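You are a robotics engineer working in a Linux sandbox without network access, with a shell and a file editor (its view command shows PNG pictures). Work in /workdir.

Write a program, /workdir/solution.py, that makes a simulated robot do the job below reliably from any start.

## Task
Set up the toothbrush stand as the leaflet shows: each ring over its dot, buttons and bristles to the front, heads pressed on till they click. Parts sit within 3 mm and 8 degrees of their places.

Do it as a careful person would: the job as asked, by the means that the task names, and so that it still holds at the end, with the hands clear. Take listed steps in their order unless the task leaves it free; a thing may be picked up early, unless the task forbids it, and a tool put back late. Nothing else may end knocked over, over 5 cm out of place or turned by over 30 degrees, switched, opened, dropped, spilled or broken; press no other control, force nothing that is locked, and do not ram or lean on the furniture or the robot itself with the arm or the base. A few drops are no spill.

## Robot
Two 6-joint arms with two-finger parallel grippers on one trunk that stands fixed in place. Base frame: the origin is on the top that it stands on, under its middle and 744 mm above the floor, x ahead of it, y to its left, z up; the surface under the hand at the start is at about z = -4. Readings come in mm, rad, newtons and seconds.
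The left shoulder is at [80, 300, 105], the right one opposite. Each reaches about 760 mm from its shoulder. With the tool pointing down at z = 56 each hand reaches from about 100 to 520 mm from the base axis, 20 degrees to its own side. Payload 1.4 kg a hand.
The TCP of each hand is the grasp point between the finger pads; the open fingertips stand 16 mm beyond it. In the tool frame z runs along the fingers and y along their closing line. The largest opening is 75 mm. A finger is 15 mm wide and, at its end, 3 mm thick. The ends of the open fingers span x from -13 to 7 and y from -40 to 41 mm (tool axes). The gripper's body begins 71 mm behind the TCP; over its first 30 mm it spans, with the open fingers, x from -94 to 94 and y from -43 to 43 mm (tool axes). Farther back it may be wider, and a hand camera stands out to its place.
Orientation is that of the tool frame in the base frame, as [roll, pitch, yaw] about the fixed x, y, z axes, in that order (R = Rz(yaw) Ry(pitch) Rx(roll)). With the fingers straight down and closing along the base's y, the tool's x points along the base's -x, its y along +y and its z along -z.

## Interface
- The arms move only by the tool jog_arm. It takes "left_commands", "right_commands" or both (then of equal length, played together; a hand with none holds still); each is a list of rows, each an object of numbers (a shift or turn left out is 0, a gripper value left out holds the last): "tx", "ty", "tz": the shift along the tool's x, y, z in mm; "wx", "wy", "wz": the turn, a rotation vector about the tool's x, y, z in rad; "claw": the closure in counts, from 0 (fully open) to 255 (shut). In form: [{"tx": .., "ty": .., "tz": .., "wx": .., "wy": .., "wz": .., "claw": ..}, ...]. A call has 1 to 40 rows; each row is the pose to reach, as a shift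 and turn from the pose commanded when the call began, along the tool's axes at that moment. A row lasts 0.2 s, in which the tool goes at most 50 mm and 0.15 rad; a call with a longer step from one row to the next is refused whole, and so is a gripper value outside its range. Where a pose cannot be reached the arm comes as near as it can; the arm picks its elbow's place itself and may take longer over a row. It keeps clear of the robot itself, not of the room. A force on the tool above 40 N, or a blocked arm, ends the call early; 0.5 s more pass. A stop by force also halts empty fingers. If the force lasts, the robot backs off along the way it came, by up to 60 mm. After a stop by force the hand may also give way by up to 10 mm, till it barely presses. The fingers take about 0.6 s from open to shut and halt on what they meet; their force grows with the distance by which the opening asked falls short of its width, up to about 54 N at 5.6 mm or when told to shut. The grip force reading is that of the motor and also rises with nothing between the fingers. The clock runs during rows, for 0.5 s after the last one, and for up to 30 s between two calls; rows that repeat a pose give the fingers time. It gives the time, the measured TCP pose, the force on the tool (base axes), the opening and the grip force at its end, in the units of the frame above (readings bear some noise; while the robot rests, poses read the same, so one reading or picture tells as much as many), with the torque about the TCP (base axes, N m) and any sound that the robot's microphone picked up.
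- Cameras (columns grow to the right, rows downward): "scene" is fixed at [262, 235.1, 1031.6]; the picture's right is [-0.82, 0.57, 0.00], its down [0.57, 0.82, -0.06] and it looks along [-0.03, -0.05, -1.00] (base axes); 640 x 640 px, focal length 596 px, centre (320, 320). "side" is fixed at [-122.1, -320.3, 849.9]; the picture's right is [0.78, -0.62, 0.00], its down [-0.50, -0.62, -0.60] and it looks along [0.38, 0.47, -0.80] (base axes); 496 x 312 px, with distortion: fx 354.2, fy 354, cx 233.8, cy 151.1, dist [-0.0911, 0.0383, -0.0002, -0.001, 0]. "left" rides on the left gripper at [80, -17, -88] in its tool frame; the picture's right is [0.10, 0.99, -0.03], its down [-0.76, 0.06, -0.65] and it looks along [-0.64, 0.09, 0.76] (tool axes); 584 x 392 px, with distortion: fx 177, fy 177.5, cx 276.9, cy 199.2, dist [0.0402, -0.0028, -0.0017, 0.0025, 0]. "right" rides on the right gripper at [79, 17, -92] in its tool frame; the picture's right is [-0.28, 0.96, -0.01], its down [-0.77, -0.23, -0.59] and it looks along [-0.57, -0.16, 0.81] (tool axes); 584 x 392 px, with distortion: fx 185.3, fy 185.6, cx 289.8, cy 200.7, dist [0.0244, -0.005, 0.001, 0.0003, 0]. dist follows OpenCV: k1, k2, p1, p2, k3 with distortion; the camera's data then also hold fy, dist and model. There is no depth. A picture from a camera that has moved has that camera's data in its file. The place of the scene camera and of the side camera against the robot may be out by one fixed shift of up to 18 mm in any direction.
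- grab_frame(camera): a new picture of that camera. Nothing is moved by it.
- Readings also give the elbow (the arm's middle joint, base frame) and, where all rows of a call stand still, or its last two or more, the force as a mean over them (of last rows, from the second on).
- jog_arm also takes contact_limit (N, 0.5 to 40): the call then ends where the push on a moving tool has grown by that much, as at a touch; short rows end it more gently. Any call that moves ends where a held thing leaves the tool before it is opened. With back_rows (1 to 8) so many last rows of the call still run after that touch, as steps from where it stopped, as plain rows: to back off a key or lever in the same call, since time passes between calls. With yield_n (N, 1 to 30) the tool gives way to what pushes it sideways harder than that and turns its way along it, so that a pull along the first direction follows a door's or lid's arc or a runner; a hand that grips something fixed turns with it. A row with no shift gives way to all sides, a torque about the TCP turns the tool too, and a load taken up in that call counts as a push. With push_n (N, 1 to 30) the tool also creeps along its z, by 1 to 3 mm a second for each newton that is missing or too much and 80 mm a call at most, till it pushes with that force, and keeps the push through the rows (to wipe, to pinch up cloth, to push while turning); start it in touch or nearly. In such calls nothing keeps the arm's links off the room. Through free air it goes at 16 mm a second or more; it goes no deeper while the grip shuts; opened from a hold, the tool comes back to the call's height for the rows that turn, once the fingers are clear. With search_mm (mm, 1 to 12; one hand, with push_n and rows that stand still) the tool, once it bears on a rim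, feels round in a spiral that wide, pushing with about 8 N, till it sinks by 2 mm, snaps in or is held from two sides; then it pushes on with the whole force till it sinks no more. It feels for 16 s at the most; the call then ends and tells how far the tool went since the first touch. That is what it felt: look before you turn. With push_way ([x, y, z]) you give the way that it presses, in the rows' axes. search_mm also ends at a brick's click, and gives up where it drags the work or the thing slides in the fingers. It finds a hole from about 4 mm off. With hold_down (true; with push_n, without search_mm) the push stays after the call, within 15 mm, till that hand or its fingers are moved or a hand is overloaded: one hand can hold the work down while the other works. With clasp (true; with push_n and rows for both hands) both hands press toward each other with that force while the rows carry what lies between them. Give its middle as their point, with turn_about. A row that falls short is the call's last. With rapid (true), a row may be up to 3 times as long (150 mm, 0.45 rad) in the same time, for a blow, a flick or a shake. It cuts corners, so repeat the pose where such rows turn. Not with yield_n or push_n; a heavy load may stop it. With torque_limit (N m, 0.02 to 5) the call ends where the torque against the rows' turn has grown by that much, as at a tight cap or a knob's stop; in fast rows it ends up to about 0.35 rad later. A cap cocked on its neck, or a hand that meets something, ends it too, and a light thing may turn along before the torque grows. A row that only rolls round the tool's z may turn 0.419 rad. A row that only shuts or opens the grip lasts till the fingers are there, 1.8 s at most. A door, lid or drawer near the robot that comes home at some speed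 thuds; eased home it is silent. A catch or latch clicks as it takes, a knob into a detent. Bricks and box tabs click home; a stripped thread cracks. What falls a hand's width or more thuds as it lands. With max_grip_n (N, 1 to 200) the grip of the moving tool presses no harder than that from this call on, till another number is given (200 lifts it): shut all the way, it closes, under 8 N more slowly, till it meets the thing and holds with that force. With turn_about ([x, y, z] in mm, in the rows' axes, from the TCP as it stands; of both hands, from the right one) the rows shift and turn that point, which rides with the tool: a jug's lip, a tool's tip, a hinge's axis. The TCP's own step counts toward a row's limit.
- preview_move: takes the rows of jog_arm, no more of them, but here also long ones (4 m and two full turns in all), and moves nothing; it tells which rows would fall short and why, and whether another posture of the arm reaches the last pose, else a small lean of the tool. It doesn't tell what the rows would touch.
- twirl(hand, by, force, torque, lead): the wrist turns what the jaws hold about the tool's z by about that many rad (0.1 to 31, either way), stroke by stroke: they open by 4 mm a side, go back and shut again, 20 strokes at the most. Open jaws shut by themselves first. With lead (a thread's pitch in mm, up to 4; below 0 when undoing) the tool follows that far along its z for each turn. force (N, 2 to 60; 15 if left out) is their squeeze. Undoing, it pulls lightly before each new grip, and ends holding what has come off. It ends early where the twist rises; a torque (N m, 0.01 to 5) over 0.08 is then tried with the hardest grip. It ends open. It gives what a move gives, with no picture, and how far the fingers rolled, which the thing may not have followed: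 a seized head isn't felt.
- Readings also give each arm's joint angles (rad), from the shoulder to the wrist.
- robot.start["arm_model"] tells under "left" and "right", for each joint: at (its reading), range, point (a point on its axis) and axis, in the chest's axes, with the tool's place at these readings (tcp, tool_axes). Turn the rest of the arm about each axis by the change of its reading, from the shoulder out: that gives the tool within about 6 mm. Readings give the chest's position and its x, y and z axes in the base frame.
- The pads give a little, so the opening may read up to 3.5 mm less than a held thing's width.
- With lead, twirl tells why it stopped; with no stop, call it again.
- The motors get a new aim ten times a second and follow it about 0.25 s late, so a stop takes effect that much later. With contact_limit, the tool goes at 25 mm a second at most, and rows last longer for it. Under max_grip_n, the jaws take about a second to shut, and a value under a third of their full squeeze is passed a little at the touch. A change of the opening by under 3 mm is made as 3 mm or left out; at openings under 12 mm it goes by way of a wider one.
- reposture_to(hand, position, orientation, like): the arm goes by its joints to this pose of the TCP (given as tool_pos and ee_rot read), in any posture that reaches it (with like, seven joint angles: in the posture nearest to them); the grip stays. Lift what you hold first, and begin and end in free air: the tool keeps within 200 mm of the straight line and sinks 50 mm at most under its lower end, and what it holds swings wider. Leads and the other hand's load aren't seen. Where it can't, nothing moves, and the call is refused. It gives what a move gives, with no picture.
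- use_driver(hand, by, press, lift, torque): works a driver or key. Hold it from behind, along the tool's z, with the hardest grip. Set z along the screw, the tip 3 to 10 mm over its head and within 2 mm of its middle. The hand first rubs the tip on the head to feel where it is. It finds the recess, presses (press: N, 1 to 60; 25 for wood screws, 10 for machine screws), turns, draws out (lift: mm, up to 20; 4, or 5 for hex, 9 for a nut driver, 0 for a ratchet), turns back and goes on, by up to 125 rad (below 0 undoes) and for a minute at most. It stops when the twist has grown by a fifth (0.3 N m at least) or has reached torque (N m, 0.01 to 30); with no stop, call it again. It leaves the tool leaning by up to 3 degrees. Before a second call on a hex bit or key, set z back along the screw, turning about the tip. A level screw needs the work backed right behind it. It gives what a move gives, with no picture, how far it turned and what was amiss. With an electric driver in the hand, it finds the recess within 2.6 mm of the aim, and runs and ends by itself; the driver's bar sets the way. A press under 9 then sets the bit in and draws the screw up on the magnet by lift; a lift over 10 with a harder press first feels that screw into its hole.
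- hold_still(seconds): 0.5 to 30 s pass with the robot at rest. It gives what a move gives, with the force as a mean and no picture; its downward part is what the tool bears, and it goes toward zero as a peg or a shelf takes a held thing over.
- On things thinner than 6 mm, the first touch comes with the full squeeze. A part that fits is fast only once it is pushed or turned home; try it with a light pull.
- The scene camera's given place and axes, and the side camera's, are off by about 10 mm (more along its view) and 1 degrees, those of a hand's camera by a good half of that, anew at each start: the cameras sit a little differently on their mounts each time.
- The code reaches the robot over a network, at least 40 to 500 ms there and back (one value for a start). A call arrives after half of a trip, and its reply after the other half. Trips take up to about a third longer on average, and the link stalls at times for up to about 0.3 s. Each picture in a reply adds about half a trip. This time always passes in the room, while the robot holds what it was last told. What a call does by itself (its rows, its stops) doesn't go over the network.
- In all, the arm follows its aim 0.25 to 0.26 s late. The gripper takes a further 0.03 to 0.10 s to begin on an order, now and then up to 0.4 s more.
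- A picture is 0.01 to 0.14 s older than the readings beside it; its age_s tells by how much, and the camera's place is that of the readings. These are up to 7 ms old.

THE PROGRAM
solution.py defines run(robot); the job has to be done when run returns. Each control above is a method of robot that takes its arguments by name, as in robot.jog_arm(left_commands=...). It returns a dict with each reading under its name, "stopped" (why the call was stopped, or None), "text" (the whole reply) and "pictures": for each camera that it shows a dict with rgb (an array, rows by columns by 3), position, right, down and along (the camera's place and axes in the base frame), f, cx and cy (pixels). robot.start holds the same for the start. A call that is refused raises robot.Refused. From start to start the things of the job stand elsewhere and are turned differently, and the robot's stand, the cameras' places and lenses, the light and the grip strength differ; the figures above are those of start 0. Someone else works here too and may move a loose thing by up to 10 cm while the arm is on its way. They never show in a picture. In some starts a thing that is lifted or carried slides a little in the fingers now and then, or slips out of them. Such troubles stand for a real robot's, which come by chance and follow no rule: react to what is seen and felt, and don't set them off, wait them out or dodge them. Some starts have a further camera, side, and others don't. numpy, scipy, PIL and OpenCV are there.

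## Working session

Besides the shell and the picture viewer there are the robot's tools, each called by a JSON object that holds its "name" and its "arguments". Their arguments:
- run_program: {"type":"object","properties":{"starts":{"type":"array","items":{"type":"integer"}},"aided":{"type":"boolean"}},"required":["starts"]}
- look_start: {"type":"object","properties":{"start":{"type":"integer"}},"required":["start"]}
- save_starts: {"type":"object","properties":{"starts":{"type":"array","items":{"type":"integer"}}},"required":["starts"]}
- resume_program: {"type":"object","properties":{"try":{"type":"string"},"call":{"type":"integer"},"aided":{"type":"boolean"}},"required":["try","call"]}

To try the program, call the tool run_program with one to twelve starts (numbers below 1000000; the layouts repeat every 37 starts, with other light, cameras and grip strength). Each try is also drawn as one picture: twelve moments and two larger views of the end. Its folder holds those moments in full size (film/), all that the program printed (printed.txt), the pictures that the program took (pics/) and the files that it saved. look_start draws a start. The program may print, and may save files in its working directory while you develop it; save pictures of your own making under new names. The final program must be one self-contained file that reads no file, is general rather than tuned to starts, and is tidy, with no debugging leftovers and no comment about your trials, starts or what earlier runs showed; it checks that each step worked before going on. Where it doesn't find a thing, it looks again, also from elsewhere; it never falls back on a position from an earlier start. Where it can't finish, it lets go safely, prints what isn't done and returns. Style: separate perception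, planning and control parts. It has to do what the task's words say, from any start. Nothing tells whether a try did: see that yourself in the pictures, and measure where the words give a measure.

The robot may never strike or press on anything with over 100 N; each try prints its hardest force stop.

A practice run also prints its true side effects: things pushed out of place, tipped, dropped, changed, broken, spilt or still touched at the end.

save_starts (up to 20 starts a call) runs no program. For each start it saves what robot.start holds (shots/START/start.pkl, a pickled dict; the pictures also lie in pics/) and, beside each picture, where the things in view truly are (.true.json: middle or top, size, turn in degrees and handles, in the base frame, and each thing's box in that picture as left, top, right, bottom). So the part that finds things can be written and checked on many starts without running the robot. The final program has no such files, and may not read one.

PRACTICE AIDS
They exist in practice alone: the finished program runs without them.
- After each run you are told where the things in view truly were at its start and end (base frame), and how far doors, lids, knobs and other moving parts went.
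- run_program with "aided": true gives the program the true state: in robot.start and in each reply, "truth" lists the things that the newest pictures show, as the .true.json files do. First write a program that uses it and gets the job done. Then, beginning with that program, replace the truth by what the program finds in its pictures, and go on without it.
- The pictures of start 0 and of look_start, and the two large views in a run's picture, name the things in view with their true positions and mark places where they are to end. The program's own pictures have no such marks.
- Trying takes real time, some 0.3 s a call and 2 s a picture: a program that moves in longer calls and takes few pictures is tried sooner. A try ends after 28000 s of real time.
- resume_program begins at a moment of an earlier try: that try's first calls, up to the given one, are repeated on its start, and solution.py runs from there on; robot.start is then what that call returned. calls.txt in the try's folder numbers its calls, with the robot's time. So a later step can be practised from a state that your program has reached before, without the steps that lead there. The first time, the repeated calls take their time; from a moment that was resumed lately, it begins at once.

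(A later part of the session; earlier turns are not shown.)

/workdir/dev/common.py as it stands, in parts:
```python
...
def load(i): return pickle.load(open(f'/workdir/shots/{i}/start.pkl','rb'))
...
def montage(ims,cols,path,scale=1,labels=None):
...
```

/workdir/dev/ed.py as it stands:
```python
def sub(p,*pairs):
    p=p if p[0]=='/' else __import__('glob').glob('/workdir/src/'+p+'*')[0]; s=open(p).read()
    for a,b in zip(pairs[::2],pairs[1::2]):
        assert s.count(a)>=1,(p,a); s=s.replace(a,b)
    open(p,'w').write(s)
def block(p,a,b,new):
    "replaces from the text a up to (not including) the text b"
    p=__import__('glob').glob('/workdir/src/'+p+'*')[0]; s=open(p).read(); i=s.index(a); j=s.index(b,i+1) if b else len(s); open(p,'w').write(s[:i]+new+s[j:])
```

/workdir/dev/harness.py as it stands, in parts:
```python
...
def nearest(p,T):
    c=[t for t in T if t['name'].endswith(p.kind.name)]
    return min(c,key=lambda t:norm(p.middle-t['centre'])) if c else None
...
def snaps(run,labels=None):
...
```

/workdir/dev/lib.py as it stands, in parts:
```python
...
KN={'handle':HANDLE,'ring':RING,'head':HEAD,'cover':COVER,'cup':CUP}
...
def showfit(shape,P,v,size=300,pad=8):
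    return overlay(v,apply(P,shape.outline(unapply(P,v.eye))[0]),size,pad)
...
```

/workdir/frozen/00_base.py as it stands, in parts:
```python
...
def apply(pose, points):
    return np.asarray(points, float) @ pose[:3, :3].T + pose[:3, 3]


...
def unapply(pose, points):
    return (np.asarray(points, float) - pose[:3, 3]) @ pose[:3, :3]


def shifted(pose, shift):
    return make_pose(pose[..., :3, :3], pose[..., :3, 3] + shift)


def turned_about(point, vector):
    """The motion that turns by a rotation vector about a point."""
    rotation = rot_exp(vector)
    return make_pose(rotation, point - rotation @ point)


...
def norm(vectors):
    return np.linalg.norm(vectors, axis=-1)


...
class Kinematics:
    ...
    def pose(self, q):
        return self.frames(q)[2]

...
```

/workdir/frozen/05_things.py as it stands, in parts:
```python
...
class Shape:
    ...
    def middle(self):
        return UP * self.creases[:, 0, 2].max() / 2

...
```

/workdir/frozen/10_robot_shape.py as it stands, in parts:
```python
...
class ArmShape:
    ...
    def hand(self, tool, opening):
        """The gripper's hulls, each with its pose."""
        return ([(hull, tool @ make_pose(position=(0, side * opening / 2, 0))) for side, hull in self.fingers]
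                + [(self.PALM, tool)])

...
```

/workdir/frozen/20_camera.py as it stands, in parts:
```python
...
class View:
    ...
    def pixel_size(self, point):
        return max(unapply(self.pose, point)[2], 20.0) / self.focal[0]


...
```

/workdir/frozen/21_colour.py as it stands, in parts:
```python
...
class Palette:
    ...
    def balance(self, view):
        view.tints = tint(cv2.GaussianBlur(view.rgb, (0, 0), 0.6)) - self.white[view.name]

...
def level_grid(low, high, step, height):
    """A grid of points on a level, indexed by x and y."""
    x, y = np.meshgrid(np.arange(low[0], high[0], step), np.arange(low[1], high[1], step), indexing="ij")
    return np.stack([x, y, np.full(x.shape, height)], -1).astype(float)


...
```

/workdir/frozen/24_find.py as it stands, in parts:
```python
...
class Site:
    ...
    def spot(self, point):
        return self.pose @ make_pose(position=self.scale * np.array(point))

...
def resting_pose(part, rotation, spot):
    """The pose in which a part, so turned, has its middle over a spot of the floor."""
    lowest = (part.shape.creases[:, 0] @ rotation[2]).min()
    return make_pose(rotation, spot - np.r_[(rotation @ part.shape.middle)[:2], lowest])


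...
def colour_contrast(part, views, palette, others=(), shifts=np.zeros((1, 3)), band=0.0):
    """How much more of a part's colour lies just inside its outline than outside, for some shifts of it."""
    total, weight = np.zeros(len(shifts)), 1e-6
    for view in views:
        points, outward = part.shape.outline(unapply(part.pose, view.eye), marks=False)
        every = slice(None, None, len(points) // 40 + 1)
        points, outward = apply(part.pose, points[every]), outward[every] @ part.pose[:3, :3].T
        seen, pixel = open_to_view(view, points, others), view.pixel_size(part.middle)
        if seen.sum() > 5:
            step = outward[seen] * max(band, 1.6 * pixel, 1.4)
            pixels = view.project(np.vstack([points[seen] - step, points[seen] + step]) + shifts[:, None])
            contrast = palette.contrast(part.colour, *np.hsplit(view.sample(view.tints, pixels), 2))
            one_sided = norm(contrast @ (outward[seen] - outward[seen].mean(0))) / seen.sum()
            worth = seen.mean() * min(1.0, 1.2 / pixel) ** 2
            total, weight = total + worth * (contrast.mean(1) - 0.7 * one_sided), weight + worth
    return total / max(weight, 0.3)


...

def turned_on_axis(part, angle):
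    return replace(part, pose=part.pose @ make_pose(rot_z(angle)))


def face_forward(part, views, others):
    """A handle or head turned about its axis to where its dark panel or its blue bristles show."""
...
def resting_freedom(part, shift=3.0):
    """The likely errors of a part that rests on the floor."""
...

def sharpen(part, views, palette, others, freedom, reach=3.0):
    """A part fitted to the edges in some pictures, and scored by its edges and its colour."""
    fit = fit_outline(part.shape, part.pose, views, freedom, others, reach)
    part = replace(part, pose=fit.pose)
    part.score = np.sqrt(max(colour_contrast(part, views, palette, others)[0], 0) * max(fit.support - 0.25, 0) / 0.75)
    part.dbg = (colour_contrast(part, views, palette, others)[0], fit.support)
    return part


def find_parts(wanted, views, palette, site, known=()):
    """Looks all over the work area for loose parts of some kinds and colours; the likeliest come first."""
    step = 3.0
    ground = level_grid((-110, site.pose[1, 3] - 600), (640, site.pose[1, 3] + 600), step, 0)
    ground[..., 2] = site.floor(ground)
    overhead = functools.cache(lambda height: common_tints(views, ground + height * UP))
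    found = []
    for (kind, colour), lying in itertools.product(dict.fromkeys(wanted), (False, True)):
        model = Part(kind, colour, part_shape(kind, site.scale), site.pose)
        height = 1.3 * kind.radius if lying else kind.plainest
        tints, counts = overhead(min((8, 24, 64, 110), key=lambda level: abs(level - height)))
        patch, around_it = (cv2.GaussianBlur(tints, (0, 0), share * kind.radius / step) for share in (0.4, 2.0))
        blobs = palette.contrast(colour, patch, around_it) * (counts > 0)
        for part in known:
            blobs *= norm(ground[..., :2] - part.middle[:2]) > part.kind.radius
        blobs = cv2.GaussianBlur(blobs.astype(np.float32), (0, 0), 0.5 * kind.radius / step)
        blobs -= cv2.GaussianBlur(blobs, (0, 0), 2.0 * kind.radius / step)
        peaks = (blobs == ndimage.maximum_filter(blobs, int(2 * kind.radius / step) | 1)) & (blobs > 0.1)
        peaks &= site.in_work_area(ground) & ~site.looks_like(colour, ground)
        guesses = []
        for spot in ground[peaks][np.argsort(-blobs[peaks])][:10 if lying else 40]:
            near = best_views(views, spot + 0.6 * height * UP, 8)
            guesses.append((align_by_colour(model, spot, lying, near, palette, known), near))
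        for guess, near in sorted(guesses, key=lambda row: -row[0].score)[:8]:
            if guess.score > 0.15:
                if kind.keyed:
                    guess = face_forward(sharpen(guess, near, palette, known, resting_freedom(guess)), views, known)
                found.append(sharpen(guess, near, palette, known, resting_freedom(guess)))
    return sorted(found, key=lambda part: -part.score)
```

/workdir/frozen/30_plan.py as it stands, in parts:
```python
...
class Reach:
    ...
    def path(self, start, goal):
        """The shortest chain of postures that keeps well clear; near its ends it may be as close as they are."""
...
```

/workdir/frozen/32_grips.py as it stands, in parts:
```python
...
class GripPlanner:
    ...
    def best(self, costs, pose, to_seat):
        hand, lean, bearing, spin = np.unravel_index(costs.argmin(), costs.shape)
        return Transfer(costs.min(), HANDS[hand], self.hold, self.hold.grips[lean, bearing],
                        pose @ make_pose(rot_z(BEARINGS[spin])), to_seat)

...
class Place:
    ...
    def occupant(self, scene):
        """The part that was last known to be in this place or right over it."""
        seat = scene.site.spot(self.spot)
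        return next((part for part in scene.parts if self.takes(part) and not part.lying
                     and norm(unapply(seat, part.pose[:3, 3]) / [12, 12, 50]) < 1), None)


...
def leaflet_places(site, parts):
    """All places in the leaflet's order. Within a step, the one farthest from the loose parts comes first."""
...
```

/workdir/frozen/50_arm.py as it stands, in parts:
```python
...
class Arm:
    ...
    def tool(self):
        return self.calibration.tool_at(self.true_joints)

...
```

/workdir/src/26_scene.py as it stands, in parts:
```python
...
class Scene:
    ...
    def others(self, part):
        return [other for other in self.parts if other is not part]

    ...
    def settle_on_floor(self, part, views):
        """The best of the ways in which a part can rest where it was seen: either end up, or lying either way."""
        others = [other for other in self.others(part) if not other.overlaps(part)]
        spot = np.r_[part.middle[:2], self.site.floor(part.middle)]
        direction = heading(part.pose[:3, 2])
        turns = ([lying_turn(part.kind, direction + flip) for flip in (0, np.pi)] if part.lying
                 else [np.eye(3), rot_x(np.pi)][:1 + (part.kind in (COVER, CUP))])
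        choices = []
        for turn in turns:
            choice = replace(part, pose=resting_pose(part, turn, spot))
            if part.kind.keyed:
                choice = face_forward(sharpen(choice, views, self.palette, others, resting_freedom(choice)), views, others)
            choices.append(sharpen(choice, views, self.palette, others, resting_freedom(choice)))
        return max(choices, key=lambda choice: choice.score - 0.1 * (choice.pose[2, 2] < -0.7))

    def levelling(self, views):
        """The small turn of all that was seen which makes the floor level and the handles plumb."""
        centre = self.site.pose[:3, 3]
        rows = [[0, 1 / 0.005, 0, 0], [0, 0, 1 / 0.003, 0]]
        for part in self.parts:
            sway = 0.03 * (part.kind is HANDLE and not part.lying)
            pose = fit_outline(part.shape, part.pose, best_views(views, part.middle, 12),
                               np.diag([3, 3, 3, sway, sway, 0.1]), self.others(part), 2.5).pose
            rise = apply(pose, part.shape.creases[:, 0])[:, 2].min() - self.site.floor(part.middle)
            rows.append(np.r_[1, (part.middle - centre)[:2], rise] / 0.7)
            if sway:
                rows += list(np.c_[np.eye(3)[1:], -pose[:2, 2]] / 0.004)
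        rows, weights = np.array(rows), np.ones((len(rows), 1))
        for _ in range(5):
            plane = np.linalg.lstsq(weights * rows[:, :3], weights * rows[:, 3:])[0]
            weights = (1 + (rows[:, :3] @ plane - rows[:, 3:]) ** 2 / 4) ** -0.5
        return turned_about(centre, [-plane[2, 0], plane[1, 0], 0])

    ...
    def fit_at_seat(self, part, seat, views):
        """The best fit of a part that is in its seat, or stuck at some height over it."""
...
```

View /workdir/pics/a.png

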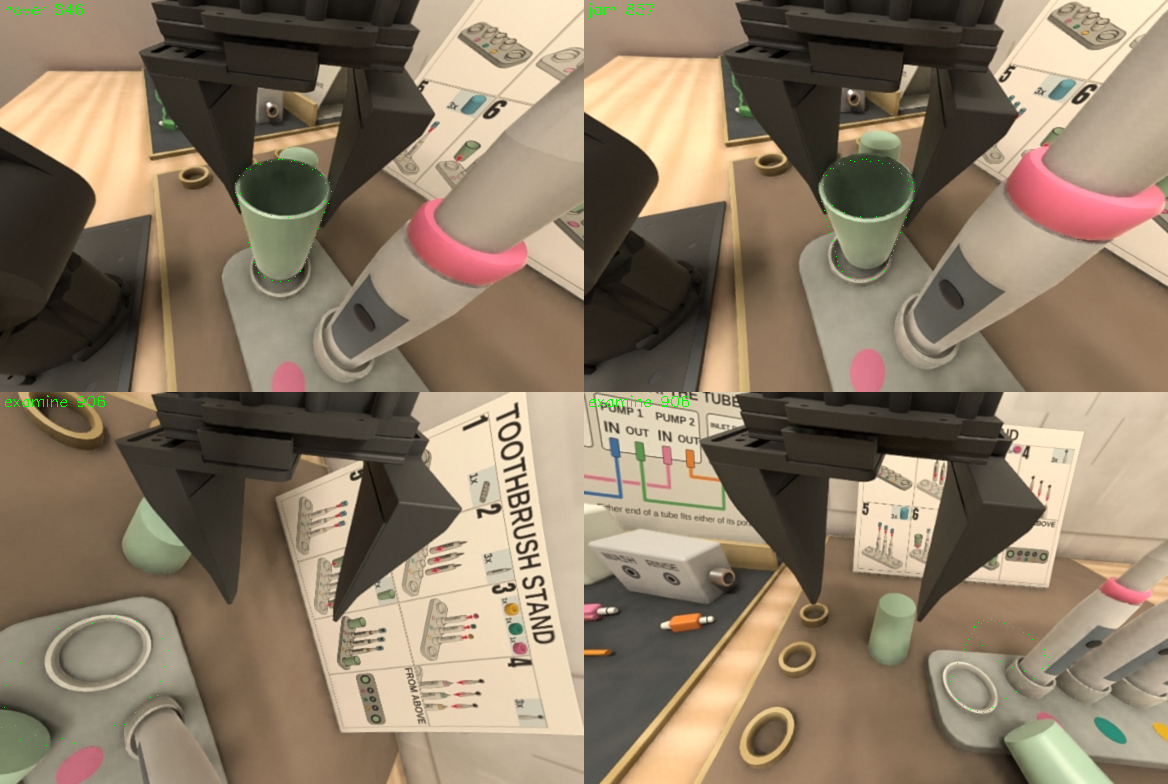

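```bash
cd /workdir/dev && cat > t69.py <<'EOF'
"dataset of in-hand pictures -> /tmp/hand.pkl"
from harness import *
import glob
D=[]
for f in sorted(glob.glob('/workdir/runs/02[1-9]*/snaps.pkl')):
    run=f.split('/')[-2]; last=None; cnt=0
    for l,n,V,S,p,T in snaps(run,('hover','jam')):
        t=nearest(p,T); cnt=cnt+1 if l=='jam' else 0
        if not t or cnt>3 or p.lying: continue
        for v in V: v.tints=None
        D.append((run,l,n,V[0],S.palette,p,S.others(p),t))
print(len(D)); pickle.dump(D,open('/tmp/hand.pkl','wb'))
EOF
cat > t70.py <<'EOF'
from harness import *
D=pickle.load(open('/tmp/hand.pkl','rb')); ok=[]
for run,l,n,v,pal,p,O,t in D:
    if p.kind.name!=sys.argv[1]: continue
    pal.balance(v); v.doubt=.5; p=replace(p,kind=KN[p.kind.name]); y=v.tool[:3,1]; ax=p.pose[:3,2]; side=np.cross(y,ax)
    piv=apply(p.pose,unapply(p.pose,apply(v.tool,[0,0,{'cup':0,'handle':6}.get(p.kind.name,10)]))*UP); R=[]
    for s in (0,6,12,18,24,30)[:{'cup':3,'handle':6,'head':6}.get(p.kind.name,2)]:
        for a in (0,.1,-.1,.22,-.22):
            q=replace(p,pose=turned_about(piv,a*y)@shifted(p.pose,-s*ax)); fr=np.zeros((6,3)); fr[:3,0]=2*ax; fr[:3,1]=1.*side; fr[:,2]=.04*np.r_[np.cross(y,q.middle-piv),y]
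            q=sharpen(q,[v],pal,O,fr,4); R.append((q.dbg[1],q.dbg[0],s,a,q))
    b=max(R,key=lambda r:r[0]+.3*r[1]); g=np.array([-1,0,1.5]); e0=p.middle-t['centre']-g; f=lambda q:'(%.1f %.1f t%.0f)'%((q.middle-t['centre']-g)@side,(q.middle-t['centre']-g)[2],np.degrees(np.arccos(q.pose[2,2])))
    moved=norm(e0)>4.5 or t['tilt']>4
    if moved or norm(b[4].pose[:3,3]-R[0][4].pose[:3,3])>3: print(run[1:3]+run[-2:],l,n,'MOVED' if moved else 'still','t',t['tilt'],f(p),'nom %.2f %.2f'%R[0][:2],f(R[0][4]),'best %.2f %.2f'%b[:2],f(b[4]))
    if not moved: ok.append((*R[0][:2],e0@side,(R[0][4].middle-t['centre']-g)@side,(R[0][4].pose-p.pose)[:3,3]@side,(R[0][4].pose-p.pose)[2,3]))
    v.tints=None; v.__dict__.pop('levels')
ok=np.array(ok); print(len(ok),'min',ok.min(0).round(2),'mean',ok.mean(0).round(2),'sd',ok.std(0).round(2))
EOF
python t69.py; (python t70.py cup > /tmp/c.txt &  python t70.py handle; wait; cat /tmp/c.txt)
```

```text
331
21t2 jam 128 MOVED t 1 (-1.1 10.9 t1) nom 0.63 0.40 (-1.4 11.3 t2) best 0.63 0.40 (-1.4 11.3 t2)
21t2 jam 136 MOVED t 1 (1.1 24.6 t0) nom 0.55 0.35 (-0.1 24.3 t1) best 0.71 0.39 (1.2 -0.6 t1)
21t2 jam 145 MOVED t 0 (-0.2 24.7 t0) nom 0.54 0.41 (-1.2 24.5 t1) best 0.73 0.39 (-0.7 -1.3 t1)
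21t2 hover 211 MOVED t 6 (-0.0 25.0 t6) nom 0.27 0.49 (-0.9 24.5 t6) best 0.62 0.55 (2.3 -0.9 t7)
21t2 jam 221 MOVED t 9 (-3.5 19.9 t5) nom 0.36 0.34 (-3.4 19.3 t5) best 0.56 0.44 (-0.0 -4.3 t10)
21t2 jam 232 MOVED t 12 (-6.7 19.3 t2) nom 0.35 0.19 (-6.7 20.2 t3) best 0.44 0.34 (3.3 -8.7 t16)
21t2 jam 243 MOVED t 33 (-16.6 20.4 t2) nom 0.40 0.04 (-16.5 19.7 t2) best 0.50 0.05 (-13.4 20.6 t11)
2120 hover 132 still t 1 (-0.7 -0.4 t1) nom 0.85 0.22 (-0.8 0.4 t0) best 0.90 0.34 (-1.0 -5.5 t5)
21t4 hover 92 MOVED t 0 (2.4 19.5 t1) nom 0.59 0.24 (2.2 20.0 t1) best 0.77 0.13 (2.5 -4.6 t1)
21t4 jam 103 MOVED t 4 (4.5 18.7 t2) nom 0.56 0.19 (3.6 18.8 t4) best 0.76 0.29 (1.9 -1.0 t1)
21t4 jam 115 MOVED t 3 (5.1 18.3 t2) nom 0.53 0.19 (3.6 18.7 t0) best 0.82 0.30 (0.8 0.2 t2)
21t4 jam 125 MOVED t 1 (2.0 18.8 t1) nom 0.70 0.33 (1.8 18.1 t1) best 0.82 0.29 (1.6 -10.3 t2)
21t4 hover 196 MOVED t 11 (-2.3 18.4 t3) nom 0.51 0.20 (-1.7 18.3 t3) best 0.75 0.25 (2.8 1.8 t12)
21t4 jam 206 MOVED t 13 (10.8 11.9 t10) nom 0.47 0.15 (10.5 12.7 t11) best 0.65 0.23 (-0.4 -18.0 t6)
21t4 jam 217 MOVED t 18 (12.2 7.6 t10) nom 0.58 0.16 (12.8 6.7 t11) best 0.58 0.16 (12.8 6.7 t11)
21t4 jam 228 MOVED t 21 (15.0 9.2 t7) nom 0.52 0.10 (15.6 7.8 t8) best 0.64 0.21 (7.1 -8.0 t8)
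21t4 hover 446 MOVED t 8 (-1.1 11.8 t1) nom 0.55 0.32 (-1.1 11.9 t2) best 0.70 0.35 (-1.3 -12.1 t1)
21t4 jam 456 MOVED t 8 (-2.2 10.8 t1) nom 0.59 0.21 (-2.2 10.5 t1) best 0.76 0.40 (-4.8 -1.3 t5)
21t4 jam 467 MOVED t 8 (-1.5 10.2 t1) nom 0.55 0.23 (-1.7 9.7 t2) best 0.85 0.25 (-3.3 -9.4 t4)
21t4 jam 478 MOVED t 7 (-2.5 10.3 t2) nom 0.67 0.26 (-3.1 10.0 t1) best 0.83 0.32 (-3.3 -13.9 t1)
21t4 hover 560 MOVED t 10 (-5.1 8.8 t3) nom 0.55 0.20 (-5.1 8.9 t4) best 0.92 0.46 (-0.6 -1.2 t12)
21t4 jam 570 MOVED t 10 (-6.2 7.0 t2) nom 0.52 0.15 (-6.2 7.6 t2) best 0.82 0.38 (-1.2 -4.3 t12)
21t4 jam 581 MOVED t 10 (-5.8 3.9 t2) nom 0.45 0.16 (-6.2 4.4 t2) best 0.79 0.41 (-0.6 -7.7 t10)
21t4 jam 592 MOVED t 11 (-6.9 6.2 t1) nom 0.48 0.21 (-6.6 5.8 t2) best 0.84 0.37 (-3.7 -5.1 t7)
21t4 hover 662 MOVED t 10 (-5.6 3.1 t3) nom 0.54 0.14 (-5.7 2.9 t3) best 0.81 0.48 (0.2 -3.5 t9)
21t4 jam 672 MOVED t 12 (-3.2 2.5 t0) nom 0.65 0.13 (-3.9 2.8 t1) best 0.88 0.47 (1.4 -2.6 t12)
21t4 jam 682 MOVED t 10 (-3.2 1.7 t1) nom 0.60 0.16 (-3.2 1.8 t1) best 0.80 0.53 (1.3 -5.0 t12)
21t4 jam 693 MOVED t 12 (-4.0 1.9 t2) nom 0.62 0.23 (-4.3 0.9 t2) best 0.85 0.33 (2.6 -9.3 t15)
21t4 hover 758 MOVED t 10 (-5.3 2.9 t2) nom 0.53 0.18 (-5.6 2.6 t1) best 0.83 0.41 (1.0 -8.6 t12)
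21t4 jam 768 MOVED t 11 (-3.8 1.9 t0) nom 0.54 0.17 (-4.2 1.4 t1) best 0.79 0.49 (1.6 -4.5 t12)
21t4 jam 779 MOVED t 11 (-4.0 1.5 t0) nom 0.69 0.13 (-4.4 1.4 t1) best 0.79 0.42 (0.7 -3.7 t11)
21t4 jam 790 MOVED t 12 (-4.7 1.2 t1) nom 0.57 0.09 (-6.2 2.1 t1) best 0.75 0.43 (-0.2 -4.0 t12)
21t9 hover 122 MOVED t 20 (-7.6 27.8 t4) nom 0.53 0.15 (-7.0 26.2 t1) best 0.62 0.30 (-10.7 -0.5 t7)
21t9 jam 132 MOVED t 31 (-13.0 23.4 t9) nom 0.30 0.18 (-13.0 22.7 t9) best 0.68 0.08 (-7.7 11.7 t3)
21t9 jam 143 MOVED t 32 (-13.0 22.6 t9) nom 0.45 0.13 (-12.8 21.4 t8) best 0.61 0.05 (-10.6 23.0 t3)
21t9 jam 154 MOVED t 33 (-12.4 20.3 t7) nom 0.39 0.21 (-12.3 19.0 t7) best 0.69 0.11 (-7.3 8.8 t4)
22t4 jam 236 still t 1 (0.6 -1.4 t0) nom 0.78 0.36 (-0.7 -0.3 t1) best 0.79 0.45 (0.9 -0.4 t3)
23t4 hover 94 still t 0 (-1.2 -0.5 t0) nom 0.71 0.39 (-0.8 -1.6 t0) best 0.80 0.27 (-2.5 -6.8 t6)
23t4 jam 106 still t 2 (-0.1 -1.9 t1) nom 0.86 0.50 (1.2 -2.6 t2) best 0.89 0.53 (-0.0 -7.3 t5)
23t4 hover 183 still t 1 (0.1 -0.1 t0) nom 0.66 0.31 (-0.4 -0.7 t0) best 0.80 0.23 (0.8 -6.3 t2)
23t4 hover 258 still t 1 (-2.0 -0.1 t0) nom 0.78 0.40 (-1.0 -1.1 t0) best 0.85 0.29 (-2.1 -17.8 t1)
23t4 hover 283 still t 1 (-0.3 -1.0 t1) nom 0.88 0.48 (0.2 -0.7 t1) best 0.91 0.43 (0.0 -1.0 t4)
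23t4 hover 304 MOVED t 50 (48.5 43.8 t3) nom 0.49 0.16 (48.5 44.1 t3) best 0.55 0.22 (43.2 19.9 t12)
24t7 hover 157 still t 1 (1.2 -1.8 t1) nom 0.77 0.51 (0.3 -2.1 t1) best 0.83 0.42 (0.1 -8.8 t2)
25t0 hover 195 still t 1 (-0.5 0.1 t1) nom 0.81 0.42 (0.7 -0.8 t1) best 0.83 0.38 (1.0 -2.8 t1)
25t2 hover 122 still t 2 (0.8 -1.0 t1) nom 0.63 0.50 (-0.6 -0.4 t1) best 0.78 0.29 (-1.1 -4.0 t5)
25t4 hover 120 still t 1 (-0.1 -0.4 t1) nom 0.56 0.20 (-1.7 -0.0 t0) best 0.80 0.30 (-0.1 -5.7 t4)
25t4 hover 158 MOVED t 10 (16.1 29.2 t3) nom 0.51 0.05 (16.1 28.3 t4) best 0.66 0.10 (15.4 -1.5 t4)
25t4 jam 161 MOVED t 16 (17.9 27.5 t1) nom 0.39 0.08 (17.8 27.2 t1) best 0.56 0.14 (10.8 -1.8 t14)
25t4 jam 168 MOVED t 22 (21.3 27.0 t1) nom 0.48 0.11 (21.3 25.8 t2) best 0.53 0.16 (21.3 26.6 t4)
25t4 jam 175 MOVED t 32 (25.7 24.0 t1) nom 0.40 0.11 (25.2 24.0 t1) best 0.51 0.19 (18.1 -4.1 t13)
25t7 hover 161 still t 1 (-0.8 -1.0 t1) nom 0.75 0.43 (-0.8 -1.7 t1) best 0.82 0.38 (-1.0 -8.6 t2)
96 min [ 0.56  0.2  -2.03 -2.05 -4.34 -1.9 ] mean [ 0.83  0.46  0.28  0.4  -0.27  0.19] sd [0.08 0.11 0.99 1.05 1.28 0.81]
21t2 hover 967 still t 1 (-0.8 3.1 t1) nom 0.48 0.50 (-2.5 4.1 t2) best 0.62 0.51 (1.9 -1.5 t2)
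21t4 hover 1507 MOVED t 18 (9.7 -2.9 t0) nom 0.39 0.30 (8.3 -4.5 t3) best 0.93 0.57 (1.6 -0.4 t17)
21t9 hover 593 MOVED t 5 (2.0 1.4 t4) nom 0.78 0.61 (1.8 0.7 t4) best 0.82 0.61 (2.1 -0.7 t4)
21t9 jam 635 MOVED t 5 (2.3 0.5 t1) nom 0.90 0.66 (1.1 0.4 t4) best 0.92 0.67 (1.2 0.3 t4)
21t9 jam 645 MOVED t 16 (9.2 -3.1 t2) nom 0.33 0.24 (8.9 -4.6 t2) best 0.84 0.63 (1.9 -0.9 t12)
24t3 hover 611 still t 1 (0.0 1.3 t0) nom 0.94 0.59 (-0.5 -0.4 t0) best 0.96 0.59 (1.7 -1.4 t4)
24t7 hover 573 still t 2 (-1.0 -0.2 t0) nom 0.61 0.62 (0.4 -0.6 t0) best 0.64 0.62 (1.7 -1.6 t3)
25t0 hover 605 still t 2 (0.8 1.1 t1) nom 0.59 0.63 (0.2 0.9 t2) best 0.73 0.44 (3.6 2.6 t5)
25t2 hover 743 still t 2 (-0.9 0.2 t1) nom 0.54 0.49 (-1.2 0.5 t2) best 0.61 0.33 (4.3 -3.8 t9)
25t7 hover 741 MOVED t 6 (3.9 4.1 t0) nom 0.53 0.43 (1.7 5.0 t0) best 0.75 0.70 (0.9 -1.0 t4)
25t7 jam 749 MOVED t 6 (4.6 4.4 t0) nom 0.47 0.40 (2.6 3.8 t0) best 0.72 0.65 (2.9 -2.7 t3)
25t7 jam 760 MOVED t 6 (3.6 4.1 t0) nom 0.41 0.35 (3.1 3.5 t0) best 0.55 0.58 (1.7 -1.4 t3)
25t7 jam 767 MOVED t 6 (3.5 3.5 t0) nom 0.45 0.37 (3.0 3.0 t0) best 0.62 0.58 (0.3 -0.8 t6)
25t7 jam 857 MOVED t 6 (-4.0 -1.7 t1) nom 0.43 0.09 (-3.9 -2.5 t1) best 0.82 0.50 (0.3 -0.2 t8)
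25t7 jam 866 MOVED t 9 (-5.3 -3.2 t0) nom 0.42 0.09 (-4.8 -3.7 t1) best 0.91 0.54 (0.3 -0.6 t11)
25t7 jam 877 MOVED t 11 (-5.2 -3.7 t0) nom 0.34 0.10 (-5.3 -5.7 t0) best 0.86 0.52 (0.3 -0.7 t13)
25t9 jam 828 MOVED t 7 (3.9 -0.9 t0) nom 0.57 0.48 (2.8 -2.6 t2) best 0.62 0.39 (-0.4 -0.2 t9)
25t9 jam 840 MOVED t 14 (9.4 -2.0 t0) nom 0.51 0.39 (7.4 -2.5 t3) best 0.60 0.45 (6.4 -3.3 t7)
25t9 jam 979 still t 3 (-1.1 0.1 t1) nom 0.83 0.68 (-1.9 0.6 t0) best 0.93 0.69 (-0.7 0.6 t4)
37 min [ 0.48  0.36 -3.3  -2.51 -2.33 -2.14] mean [ 0.8   0.61  0.2   0.39 -0.04 -0.11] sd [0.13 0.1  1.22 1.15 1.34 0.72]
```

```bash
cd /workdir/dev && cat > t71.py <<'EOF'
"dataset of close-ups with a true part within 30 mm -> /tmp/close_KIND.pkl"
from harness import *
import glob,collections
D=collections.defaultdict(list)
for f in sorted(glob.glob('/workdir/runs/'+sys.argv[1]+'/snaps.pkl')):
    run=f.split('/')[-2]; sc={}
    for l in open(f[:-9]+'log.txt',errors='ignore'):
        m=re.match(r'(\d+) +found .* s(\S+) \{',l)
        if m: sc[int(m[1])]=float(m[2])
    for l,n,V,S,p,T in snaps(run,'examine'):
        t=nearest(p,T)
        if not t or norm(p.middle-t['centre'])>50 or sc.get(n,0)>.5: continue
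        for v in V: v.tints=None
        if len(D[p.kind.name])<60: D[p.kind.name].append((run,n,V,S,p,t,sc.get(n,0)))
for k in D: print(k,len(D[k])); pickle.dump(D[k],open(f'/tmp/close_{k}.pkl','wb'))
EOF
python t71.py '02[145]*'; cat > t72.py <<'EOF'
from harness import *
ims=[];L=[]
D=[d for d in pickle.load(open(f'/tmp/close_{sys.argv[1]}.pkl','rb')) if norm(d[4].middle-d[5]['centre'])<5 and len(d[2])==2 and d[5]['tilt'] in(0,1,86,90)]
for run,n,V,S,p,t,sc in sorted(D,key=lambda d:d[-1])[:6]:
    for v in V: S.palette.balance(v)
    q=sharpen(p,V,S.palette,S.others(p),resting_freedom(p))
    for v in V: ims.append(showfit(q.shape,q.pose,v,240)); L.append('%s %d c%.2f e%.2f'%(run[1:3]+run[-2:],n,colour_contrast(q,[v],S.palette,S.others(p))[0],q.dbg[1]))
montage(ims,6,'a.png',1,L)
EOF
python t72.py cup
```

```text
handle 37
ring 9
head 18
cover 11
cup 60
```

View /workdir/pics/a.png

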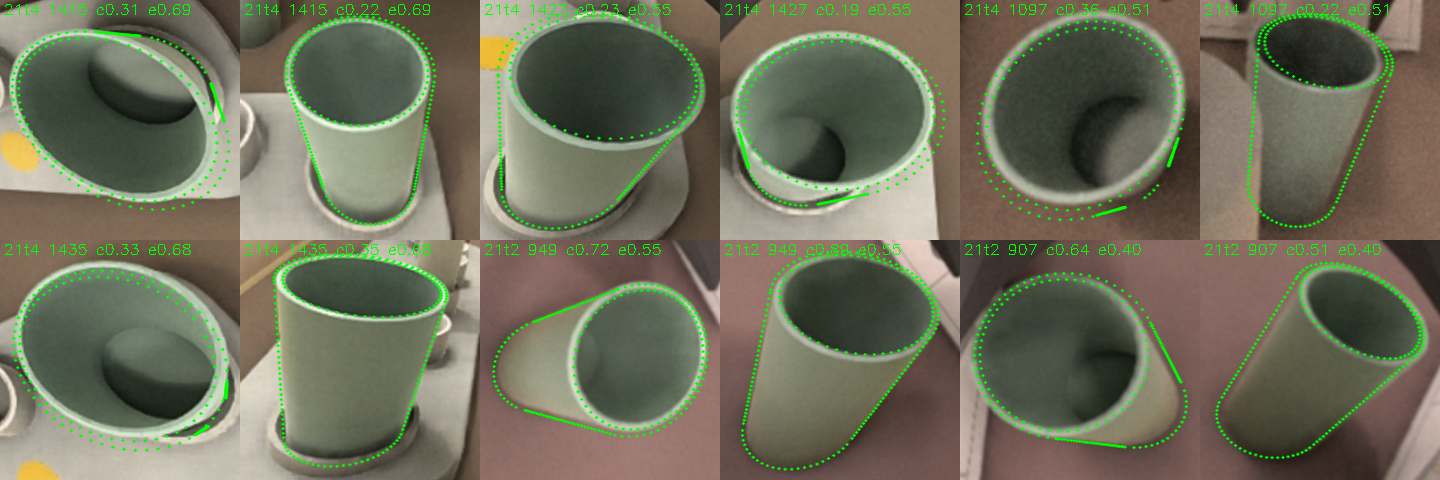

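```bash
cd /workdir && cat > /tmp/e.py <<'EOF'
import sys; sys.path.insert(0,'/workdir/dev')
from ed import *
sub('24','max(band, 1.6 * pixel, 1.4)','max(band, 1.6 * pixel, 1.4, 0.13 * part.kind.radius)')
sub('24','def turned_on_axis(','''def align_freely(part, views, palette, others, step, sway):
    """A part moved, in ever smaller steps along each axis, and tilted by some sway, to where its colour shows best."""
    shifts = np.unique(np.array(list(itertools.product((-1, -0.5, 0, 0.5, 1), repeat=3))) * step, axis=0)
    tilts = np.unique(level_grid((-1, -1), (2, 2), 1, 0).reshape(-1, 3) * sway, axis=0)
    for share in 0.72 ** np.arange(7):
        trials = [replace(part, pose=part.pose @ turned_about(part.shape.middle, share * tilt)) for tilt in tilts]
        scores = np.array([colour_contrast(trial, views, palette, others, share * shifts, 0.45 * share * part.kind.radius)
                           for trial in trials])
        trial, shift = np.unravel_index((scores - 1e-4 * norm(shifts) - 1e-3 * norm(tilts)[:, None]).argmax(), scores.shape)
        part = replace(part, pose=shifted(trials[trial].pose, share * shifts[shift]))
    return part


def end_for_end(part):
    return replace(part, pose=part.pose @ turned_about(part.shape.middle, [np.pi, 0, 0]))


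def turned_on_axis(''')
sub('24','''def sharpen(part, views, palette, others, freedom, reach=3.0):
    """A part fitted to the edges in some pictures, and scored by its edges and its colour."""
''','''def sharpen(part, views, palette, others, freedom):
    """A part fitted to the edges in some pictures, and scored by its edges and its colour."""
    reach = max([3.0] + [min(2.2 / view.pixel_size(part.middle), 5) for view in views])
''','''def find_parts(''','''def fit_part(part, views, palette, others, freedom):
    """A part fitted to some pictures; where it has a front, that is found anew."""
    if part.kind.keyed:
        part = face_forward(sharpen(part, views, palette, others, freedom), views, others)
    return sharpen(part, views, palette, others, freedom)


def find_parts(''','''                if kind.keyed:
                    guess = face_forward(sharpen(guess, near, palette, known, resting_freedom(guess)), views, known)
                found.append(sharpen(guess, near, palette, known, resting_freedom(guess)))
''','''                found.append(fit_part(guess, near, palette, known, resting_freedom(guess)))
''')
block('26','        choices = []\n','    def levelling','''        choices = [replace(part, pose=resting_pose(part, turn, spot)) for turn in turns]
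        choices = [fit_part(choice, views, self.palette, others, resting_freedom(choice)) for choice in choices]
        return max(choices, key=lambda choice: choice.score - 0.1 * (choice.pose[2, 2] < -0.7))

    def reconsider(self, fit, views, others):
        """A doubtful fit, or a clearly better one that lies a little aside or leans on something."""
        if fit.score > self.SURE + 0.1:
            return fit
        size = np.sqrt(fit.kind.radius * max(fit.shape.middle[2], fit.kind.radius))
        aside = align_freely(fit, views, self.palette, others, (6, 6, 0), 0)
        fits = [(0, fit), (0.03, fit_part(aside, views, self.palette, others, resting_freedom(aside)))]
        for start in (fit, end_for_end(fit))[:1 + fit.lying]:
            leaning = align_freely(start, views, self.palette, others, 0.7 * size, 0.2)
            fits.append((0.12, fit_part(leaning, views, self.palette, others, np.diag([2, 2, 2, 0.05, 0.05, 0.05]))))
        return max(fits, key=lambda row: row[1].score - row[0])[1]

''')
EOF
python /tmp/e.py; cd dev; cat > t73.py <<'EOF'
from harness import *
for k in sys.argv[1:]:
  for run,n,V,S,p,t,sc in pickle.load(open(f'/tmp/close_{k}.pkl','rb')):
    if len(V)>2 and k in('cup','handle') and t['tilt'] in (0,1,86): continue
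    for v in V: S.palette.balance(v)
    for q in S.parts+[p]: q.kind=KN[q.kind.name]
    O=S.others(p); t0=time.time(); pl=[x for x in leaflet_places(S.site,[]) if x.occupant(S) is p]
    f=S.fit_at_seat(p,S.site.spot(pl[0].spot),V) if pl else S.settle_on_floor(p,V); g=S.reconsider(f,V,O)
    e=lambda q:'%.2f d%.0f t%.0f'%(q.score,norm(q.middle-t['centre']),np.degrees(np.arccos(np.clip(q.pose[2,2],-1,1))))
    print(k[:2],run[1:3]+run[-1:],n,len(V),'S' if pl else '','T%d'%t['tilt'],sc,'|',e(f),'|',e(g) if g is not f else '')
    for v in V: v.tints=None; v.__dict__.pop('levels',0)
EOF
(python t73.py cup > /tmp/c.txt &  python t73.py head cover ring handle > /tmp/d.txt; wait; cat /tmp/c.txt /tmp/d.txt | paste - - | expand -t 55)
```

```text
cu 212 907 2  T0 0.38 | 0.47 d2 t0 | 0.81 d1 t0        cu 212 941 2 S T0 0.44 | 0.49 d2 t0 | 0.70 d3 t1
cu 212 949 2  T0 0.35 | 0.48 d3 t0 | 0.88 d1 t0        cu 212 979 2 S T0 0.49 | 0.61 d3 t0 | 
cu 214 1097 2  T0 0.32 | 0.42 d3 t0 | 0.61 d2 t2       cu 214 1108 2  T0 0.46 | 0.65 d1 t0 | 
cu 214 1391 2  T0 0.48 | 0.57 d1 t0 | 0.77 d1 t0       cu 214 1415 2 S T0 0.28 | 0.46 d4 t0 | 0.65 d1 t0
cu 214 1427 2 S T0 0.3 | 0.31 d4 t1 | 0.64 d0 t1       cu 214 1435 2 S T0 0.32 | 0.40 d5 t0 | 0.67 d1 t0
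cu 214 1496 2  T0 0.46 | 0.59 d2 t0 | 0.78 d1 t0       cu 214 1566 2  T0 0.48 | 0.61 d2 t0 | 
cu 214 1588 2 S T0 0.2 | 0.25 d5 t0 | 0.51 d2 t0       cu 214 1601 2 S T0 0.5 | 0.47 d5 t0 | 0.53 d3 t0
cu 214 1605 2 S T65 0.07 | 0.09 d27 t0 |               cu 214 1610 4 S T65 0.07 | 0.09 d27 t0 | 
cu 214 1627 2  T0 0.08 | 0.07 d46 t0 | 0.61 d4 t4      cu 214 1673 2  T107 0.09 | 0.10 d15 t0 | 
cu 214 1677 4  T107 0.1 | 0.11 d14 t0 |                cu 214 1717 2  T86 0.29 | 0.30 d17 t87 | 
cu 214 1740 2  T86 0.5 | 0.50 d3 t88 |                 cu 214 1795 2  T86 0.38 | 0.44 d3 t86 | 
cu 214 1882 2  T86 0.4 | 0.42 d2 t86 |                 cu 214 1945 2  T85 0.42 | 0.50 d2 t86 | 0.55 d3 t86
cu 214 1951 4  T85 0.44 | 0.51 d2 t85 |                cu 214 2005 2  T86 0.49 | 0.51 d2 t86 | 
cu 214 2060 2  T86 0.41 | 0.48 d2 t86 |                cu 214 2114 2  T86 0.44 | 0.51 d2 t86 | 0.55 d2 t85
cu 214 2157 2  T86 0.4 | 0.40 d2 t86 | 0.51 d4 t86     cu 219 576 2  T0 0.39 | 0.54 d2 t0 | 0.78 d1 t0
cu 243 540 2 S T0 0.48 | 0.67 d4 t1 |                  cu 245 593 2 S T0 0.49 | 0.61 d4 t1 | 
cu 252 789 2 S T0 0.44 | 0.54 d2 t0 | 0.66 d2 t0       cu 253 600 2  T86 0.26 | 0.39 d3 t86 | 0.76 d1 t86
cu 257 821 2  T180 0.0 | 0.00 d20 t85 |                cu 257 825 4  T180 0.0 | 0.00 d21 t85 | 
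cu 257 918 2  T104 0.25 | 0.31 d19 t180 | 0.35 d10 t180                                                       cu 257 922 4  T104 0.18 | 0.23 d19 t180 | 
cu 257 957 2  T104 0.2 | 0.25 d8 t86 | 0.90 d2 t104    cu 257 962 4  T104 0.19 | 0.23 d7 t87 | 0.86 d2 t104
cu 257 977 2  T104 0.27 | 0.32 d18 t86 | 0.82 d2 t103  cu 257 982 4  T104 0.17 | 0.21 d19 t86 | 0.79 d2 t103
cu 257 990 2  T104 0.15 | 0.18 d20 t86 | 0.85 d3 t103  he 212 781 2 S T0 0.39 | 0.48 d4 t0 | 
he 214 1533 2  T0 0.18 | 0.23 d2 t0 | 0.82 d3 t0       he 214 1537 4  T0 0.44 | 0.42 d1 t0 | 0.73 d3 t0
he 240 440 2  T0 0.16 | 0.16 d138 t0 | 0.51 d141 t0    he 240 444 4  T0 0.16 | 0.19 d138 t0 | 0.69 d142 t16
he 240 469 2  T92 0.0 | 0.00 d19 t90 | 0.82 d1 t92     he 240 473 4  T92 0.0 | 0.00 d19 t90 | 0.70 d1 t92
he 247 374 2 S T14 0.0 | 0.00 d12 t0 | 0.80 d2 t13     he 247 379 4 S T14 0.0 | 0.21 d10 t1 | 0.82 d2 t14
he 247 404 2  T0 0.35 | 0.34 d2 t0 | 0.57 d2 t2        he 247 485 2 S T18 0.15 | 0.13 d13 t0 | 0.37 d6 t12
he 247 489 4 S T18 0.11 | 0.15 d14 t0 | 0.76 d2 t18    he 253 380 2 S T0 0.44 | 0.47 d2 t0 | 
he 254 1185 2 S T1 0.45 | 0.42 d3 t1 | 0.54 d4 t1      he 254 1229 2 S T1 0.5 | 0.74 d3 t0 | 
he 257 441 2 S T1 0.35 | 0.42 d1 t0 |                  he 257 576 2 S T1 0.26 | 0.25 d2 t0 | 0.36 d13 t0
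he 257 581 4 S T1 0.36 | 0.38 d2 t0 | 0.54 d2 t0       co 212 857 2 S T0 0.31 | 0.65 d1 t0 | 
co 212 861 4 S T0 0.34 | 0.56 d1 t0 | 0.67 d1 t0       co 212 895 2 S T0 0.47 | 0.55 d1 t0 | 0.69 d1 t0
co 219 567 2 S T0 0.43 | 0.51 d1 t0 | 0.56 d1 t0       co 246 498 2 S T0 0.48 | 0.62 d1 t0 | 
co 252 541 2 S T0 0.48 | 0.47 d1 t0 | 0.73 d1 t0       co 252 722 2 S T0 0.46 | 0.66 d1 t0 | 
co 257 627 2  T0 0.0 | 0.00 d31 t0 | 0.62 d3 t14       co 257 631 4  T0 0.0 | 0.00 d31 t0 | 
co 257 678 2 S T0 0.4 | 0.42 d1 t0 | 0.69 d3 t0        co 257 722 2 S T0 0.46 | 0.48 d1 t0 | 0.80 d2 t0
ri 212 626 2 S T0 0.49 | 0.87 d2 t0 |                  ri 212 630 2  T0 0.0 | 0.00 d21 t0 | 0.86 d2 t0
ri 212 634 4  T0 0.0 | 0.00 d21 t0 | 0.70 d2 t0        ri 212 649 2  T0 0.02 | 0.02 d17 t0 | 0.58 d2 t0
ri 212 653 4  T0 0.07 | 0.07 d16 t0 | 0.67 d2 t0       ri 214 1376 2  T0 0.24 | 0.27 d4 t0 | 0.84 d2 t0
ri 214 1380 4  T0 0.31 | 0.30 d4 t0 | 0.77 d2 t0       ri 254 1054 2  T0 0.0 | 0.00 d47 t0 | 0.04 d42 t0
ri 254 1058 4  T0 0.0 | 0.00 d47 t0 |                  ha 212 594 2 S T0 0.5 | 0.52 d2 t0 | 0.57 d2 t0
ha 214 80 2  T0 0.5 | 0.38 d2 t0 | 0.59 d13 t1         ha 214 277 2  T15 0.29 | 0.29 d18 t0 | 0.40 d13 t0
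ha 214 282 4  T15 0.21 | 0.22 d18 t0 | 0.26 d14 t0     ha 214 309 2  T15 0.19 | 0.19 d4 t0 | 0.37 d30 t25
ha 214 313 4  T15 0.25 | 0.27 d5 t0 | 0.66 d2 t16      ha 214 893 2  T91 0.12 | 0.12 d37 t88 | 0.77 d1 t91
ha 214 898 4  T91 0.1 | 0.13 d37 t88 | 0.72 d1 t91     ha 214 1075 2 S T0 0.41 | 0.43 d5 t0 | 
ha 219 259 2  T2 0.45 | 0.45 d3 t0 | 0.65 d13 t3       ha 219 286 2  T94 0.48 | 0.51 d21 t87 | 0.87 d3 t94
ha 219 350 2  T94 0.44 | 0.44 d20 t86 | 0.84 d4 t94    ha 219 354 4  T94 0.4 | 0.43 d19 t92 | 0.84 d3 t94
ha 219 359 2  T94 0.41 | 0.41 d18 t91 | 0.88 d3 t94    ha 219 363 4  T94 0.36 | 0.37 d20 t91 | 0.85 d3 t94
ha 219 367 2  T94 0.42 | 0.42 d19 t93 | 0.77 d3 t94    ha 219 371 4  T94 0.41 | 0.41 d22 t90 | 0.85 d3 t94
ha 219 375 2  T94 0.37 | 0.37 d20 t90 | 0.80 d3 t94    ha 219 379 4  T94 0.38 | 0.38 d20 t91 | 0.83 d3 t94
ha 219 383 2  T94 0.46 | 0.49 d19 t90 | 0.84 d3 t94    ha 219 387 2  T94 0.39 | 0.40 d20 t91 | 0.83 d3 t94
ha 219 391 4  T94 0.33 | 0.33 d20 t90 | 0.79 d3 t94    ha 219 395 2  T94 0.24 | 0.25 d18 t93 | 0.86 d3 t94
ha 219 399 4  T94 0.35 | 0.37 d21 t91 | 0.82 d3 t94    ha 219 407 2  T94 0.4 | 0.42 d22 t89 | 0.83 d3 t94
ha 219 411 4  T94 0.33 | 0.35 d20 t92 | 0.83 d3 t94    ha 219 415 2  T94 0.46 | 0.44 d21 t91 | 0.85 d3 t94
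ha 241 142 2 S T0 0.44 | 0.48 d1 t0 | 0.58 d2 t0       ha 243 107 2 S T0 0.5 | 0.51 d3 t0 | 0.64 d2 t0
ha 246 118 2  T0 0.4 | 0.38 d5 t0 |                    ha 246 149 2 S T0 0.46 | 0.46 d2 t0 | 0.52 d1 t0
ha 254 201 2 S T74 0.27 | 0.28 d45 t0 |                ha 254 205 4 S T74 0.19 | 0.21 d45 t0 | 0.25 d48 t0
ha 254 478 2  T0 0.13 | 0.15 d46 t0 | 0.33 d48 t25     
```

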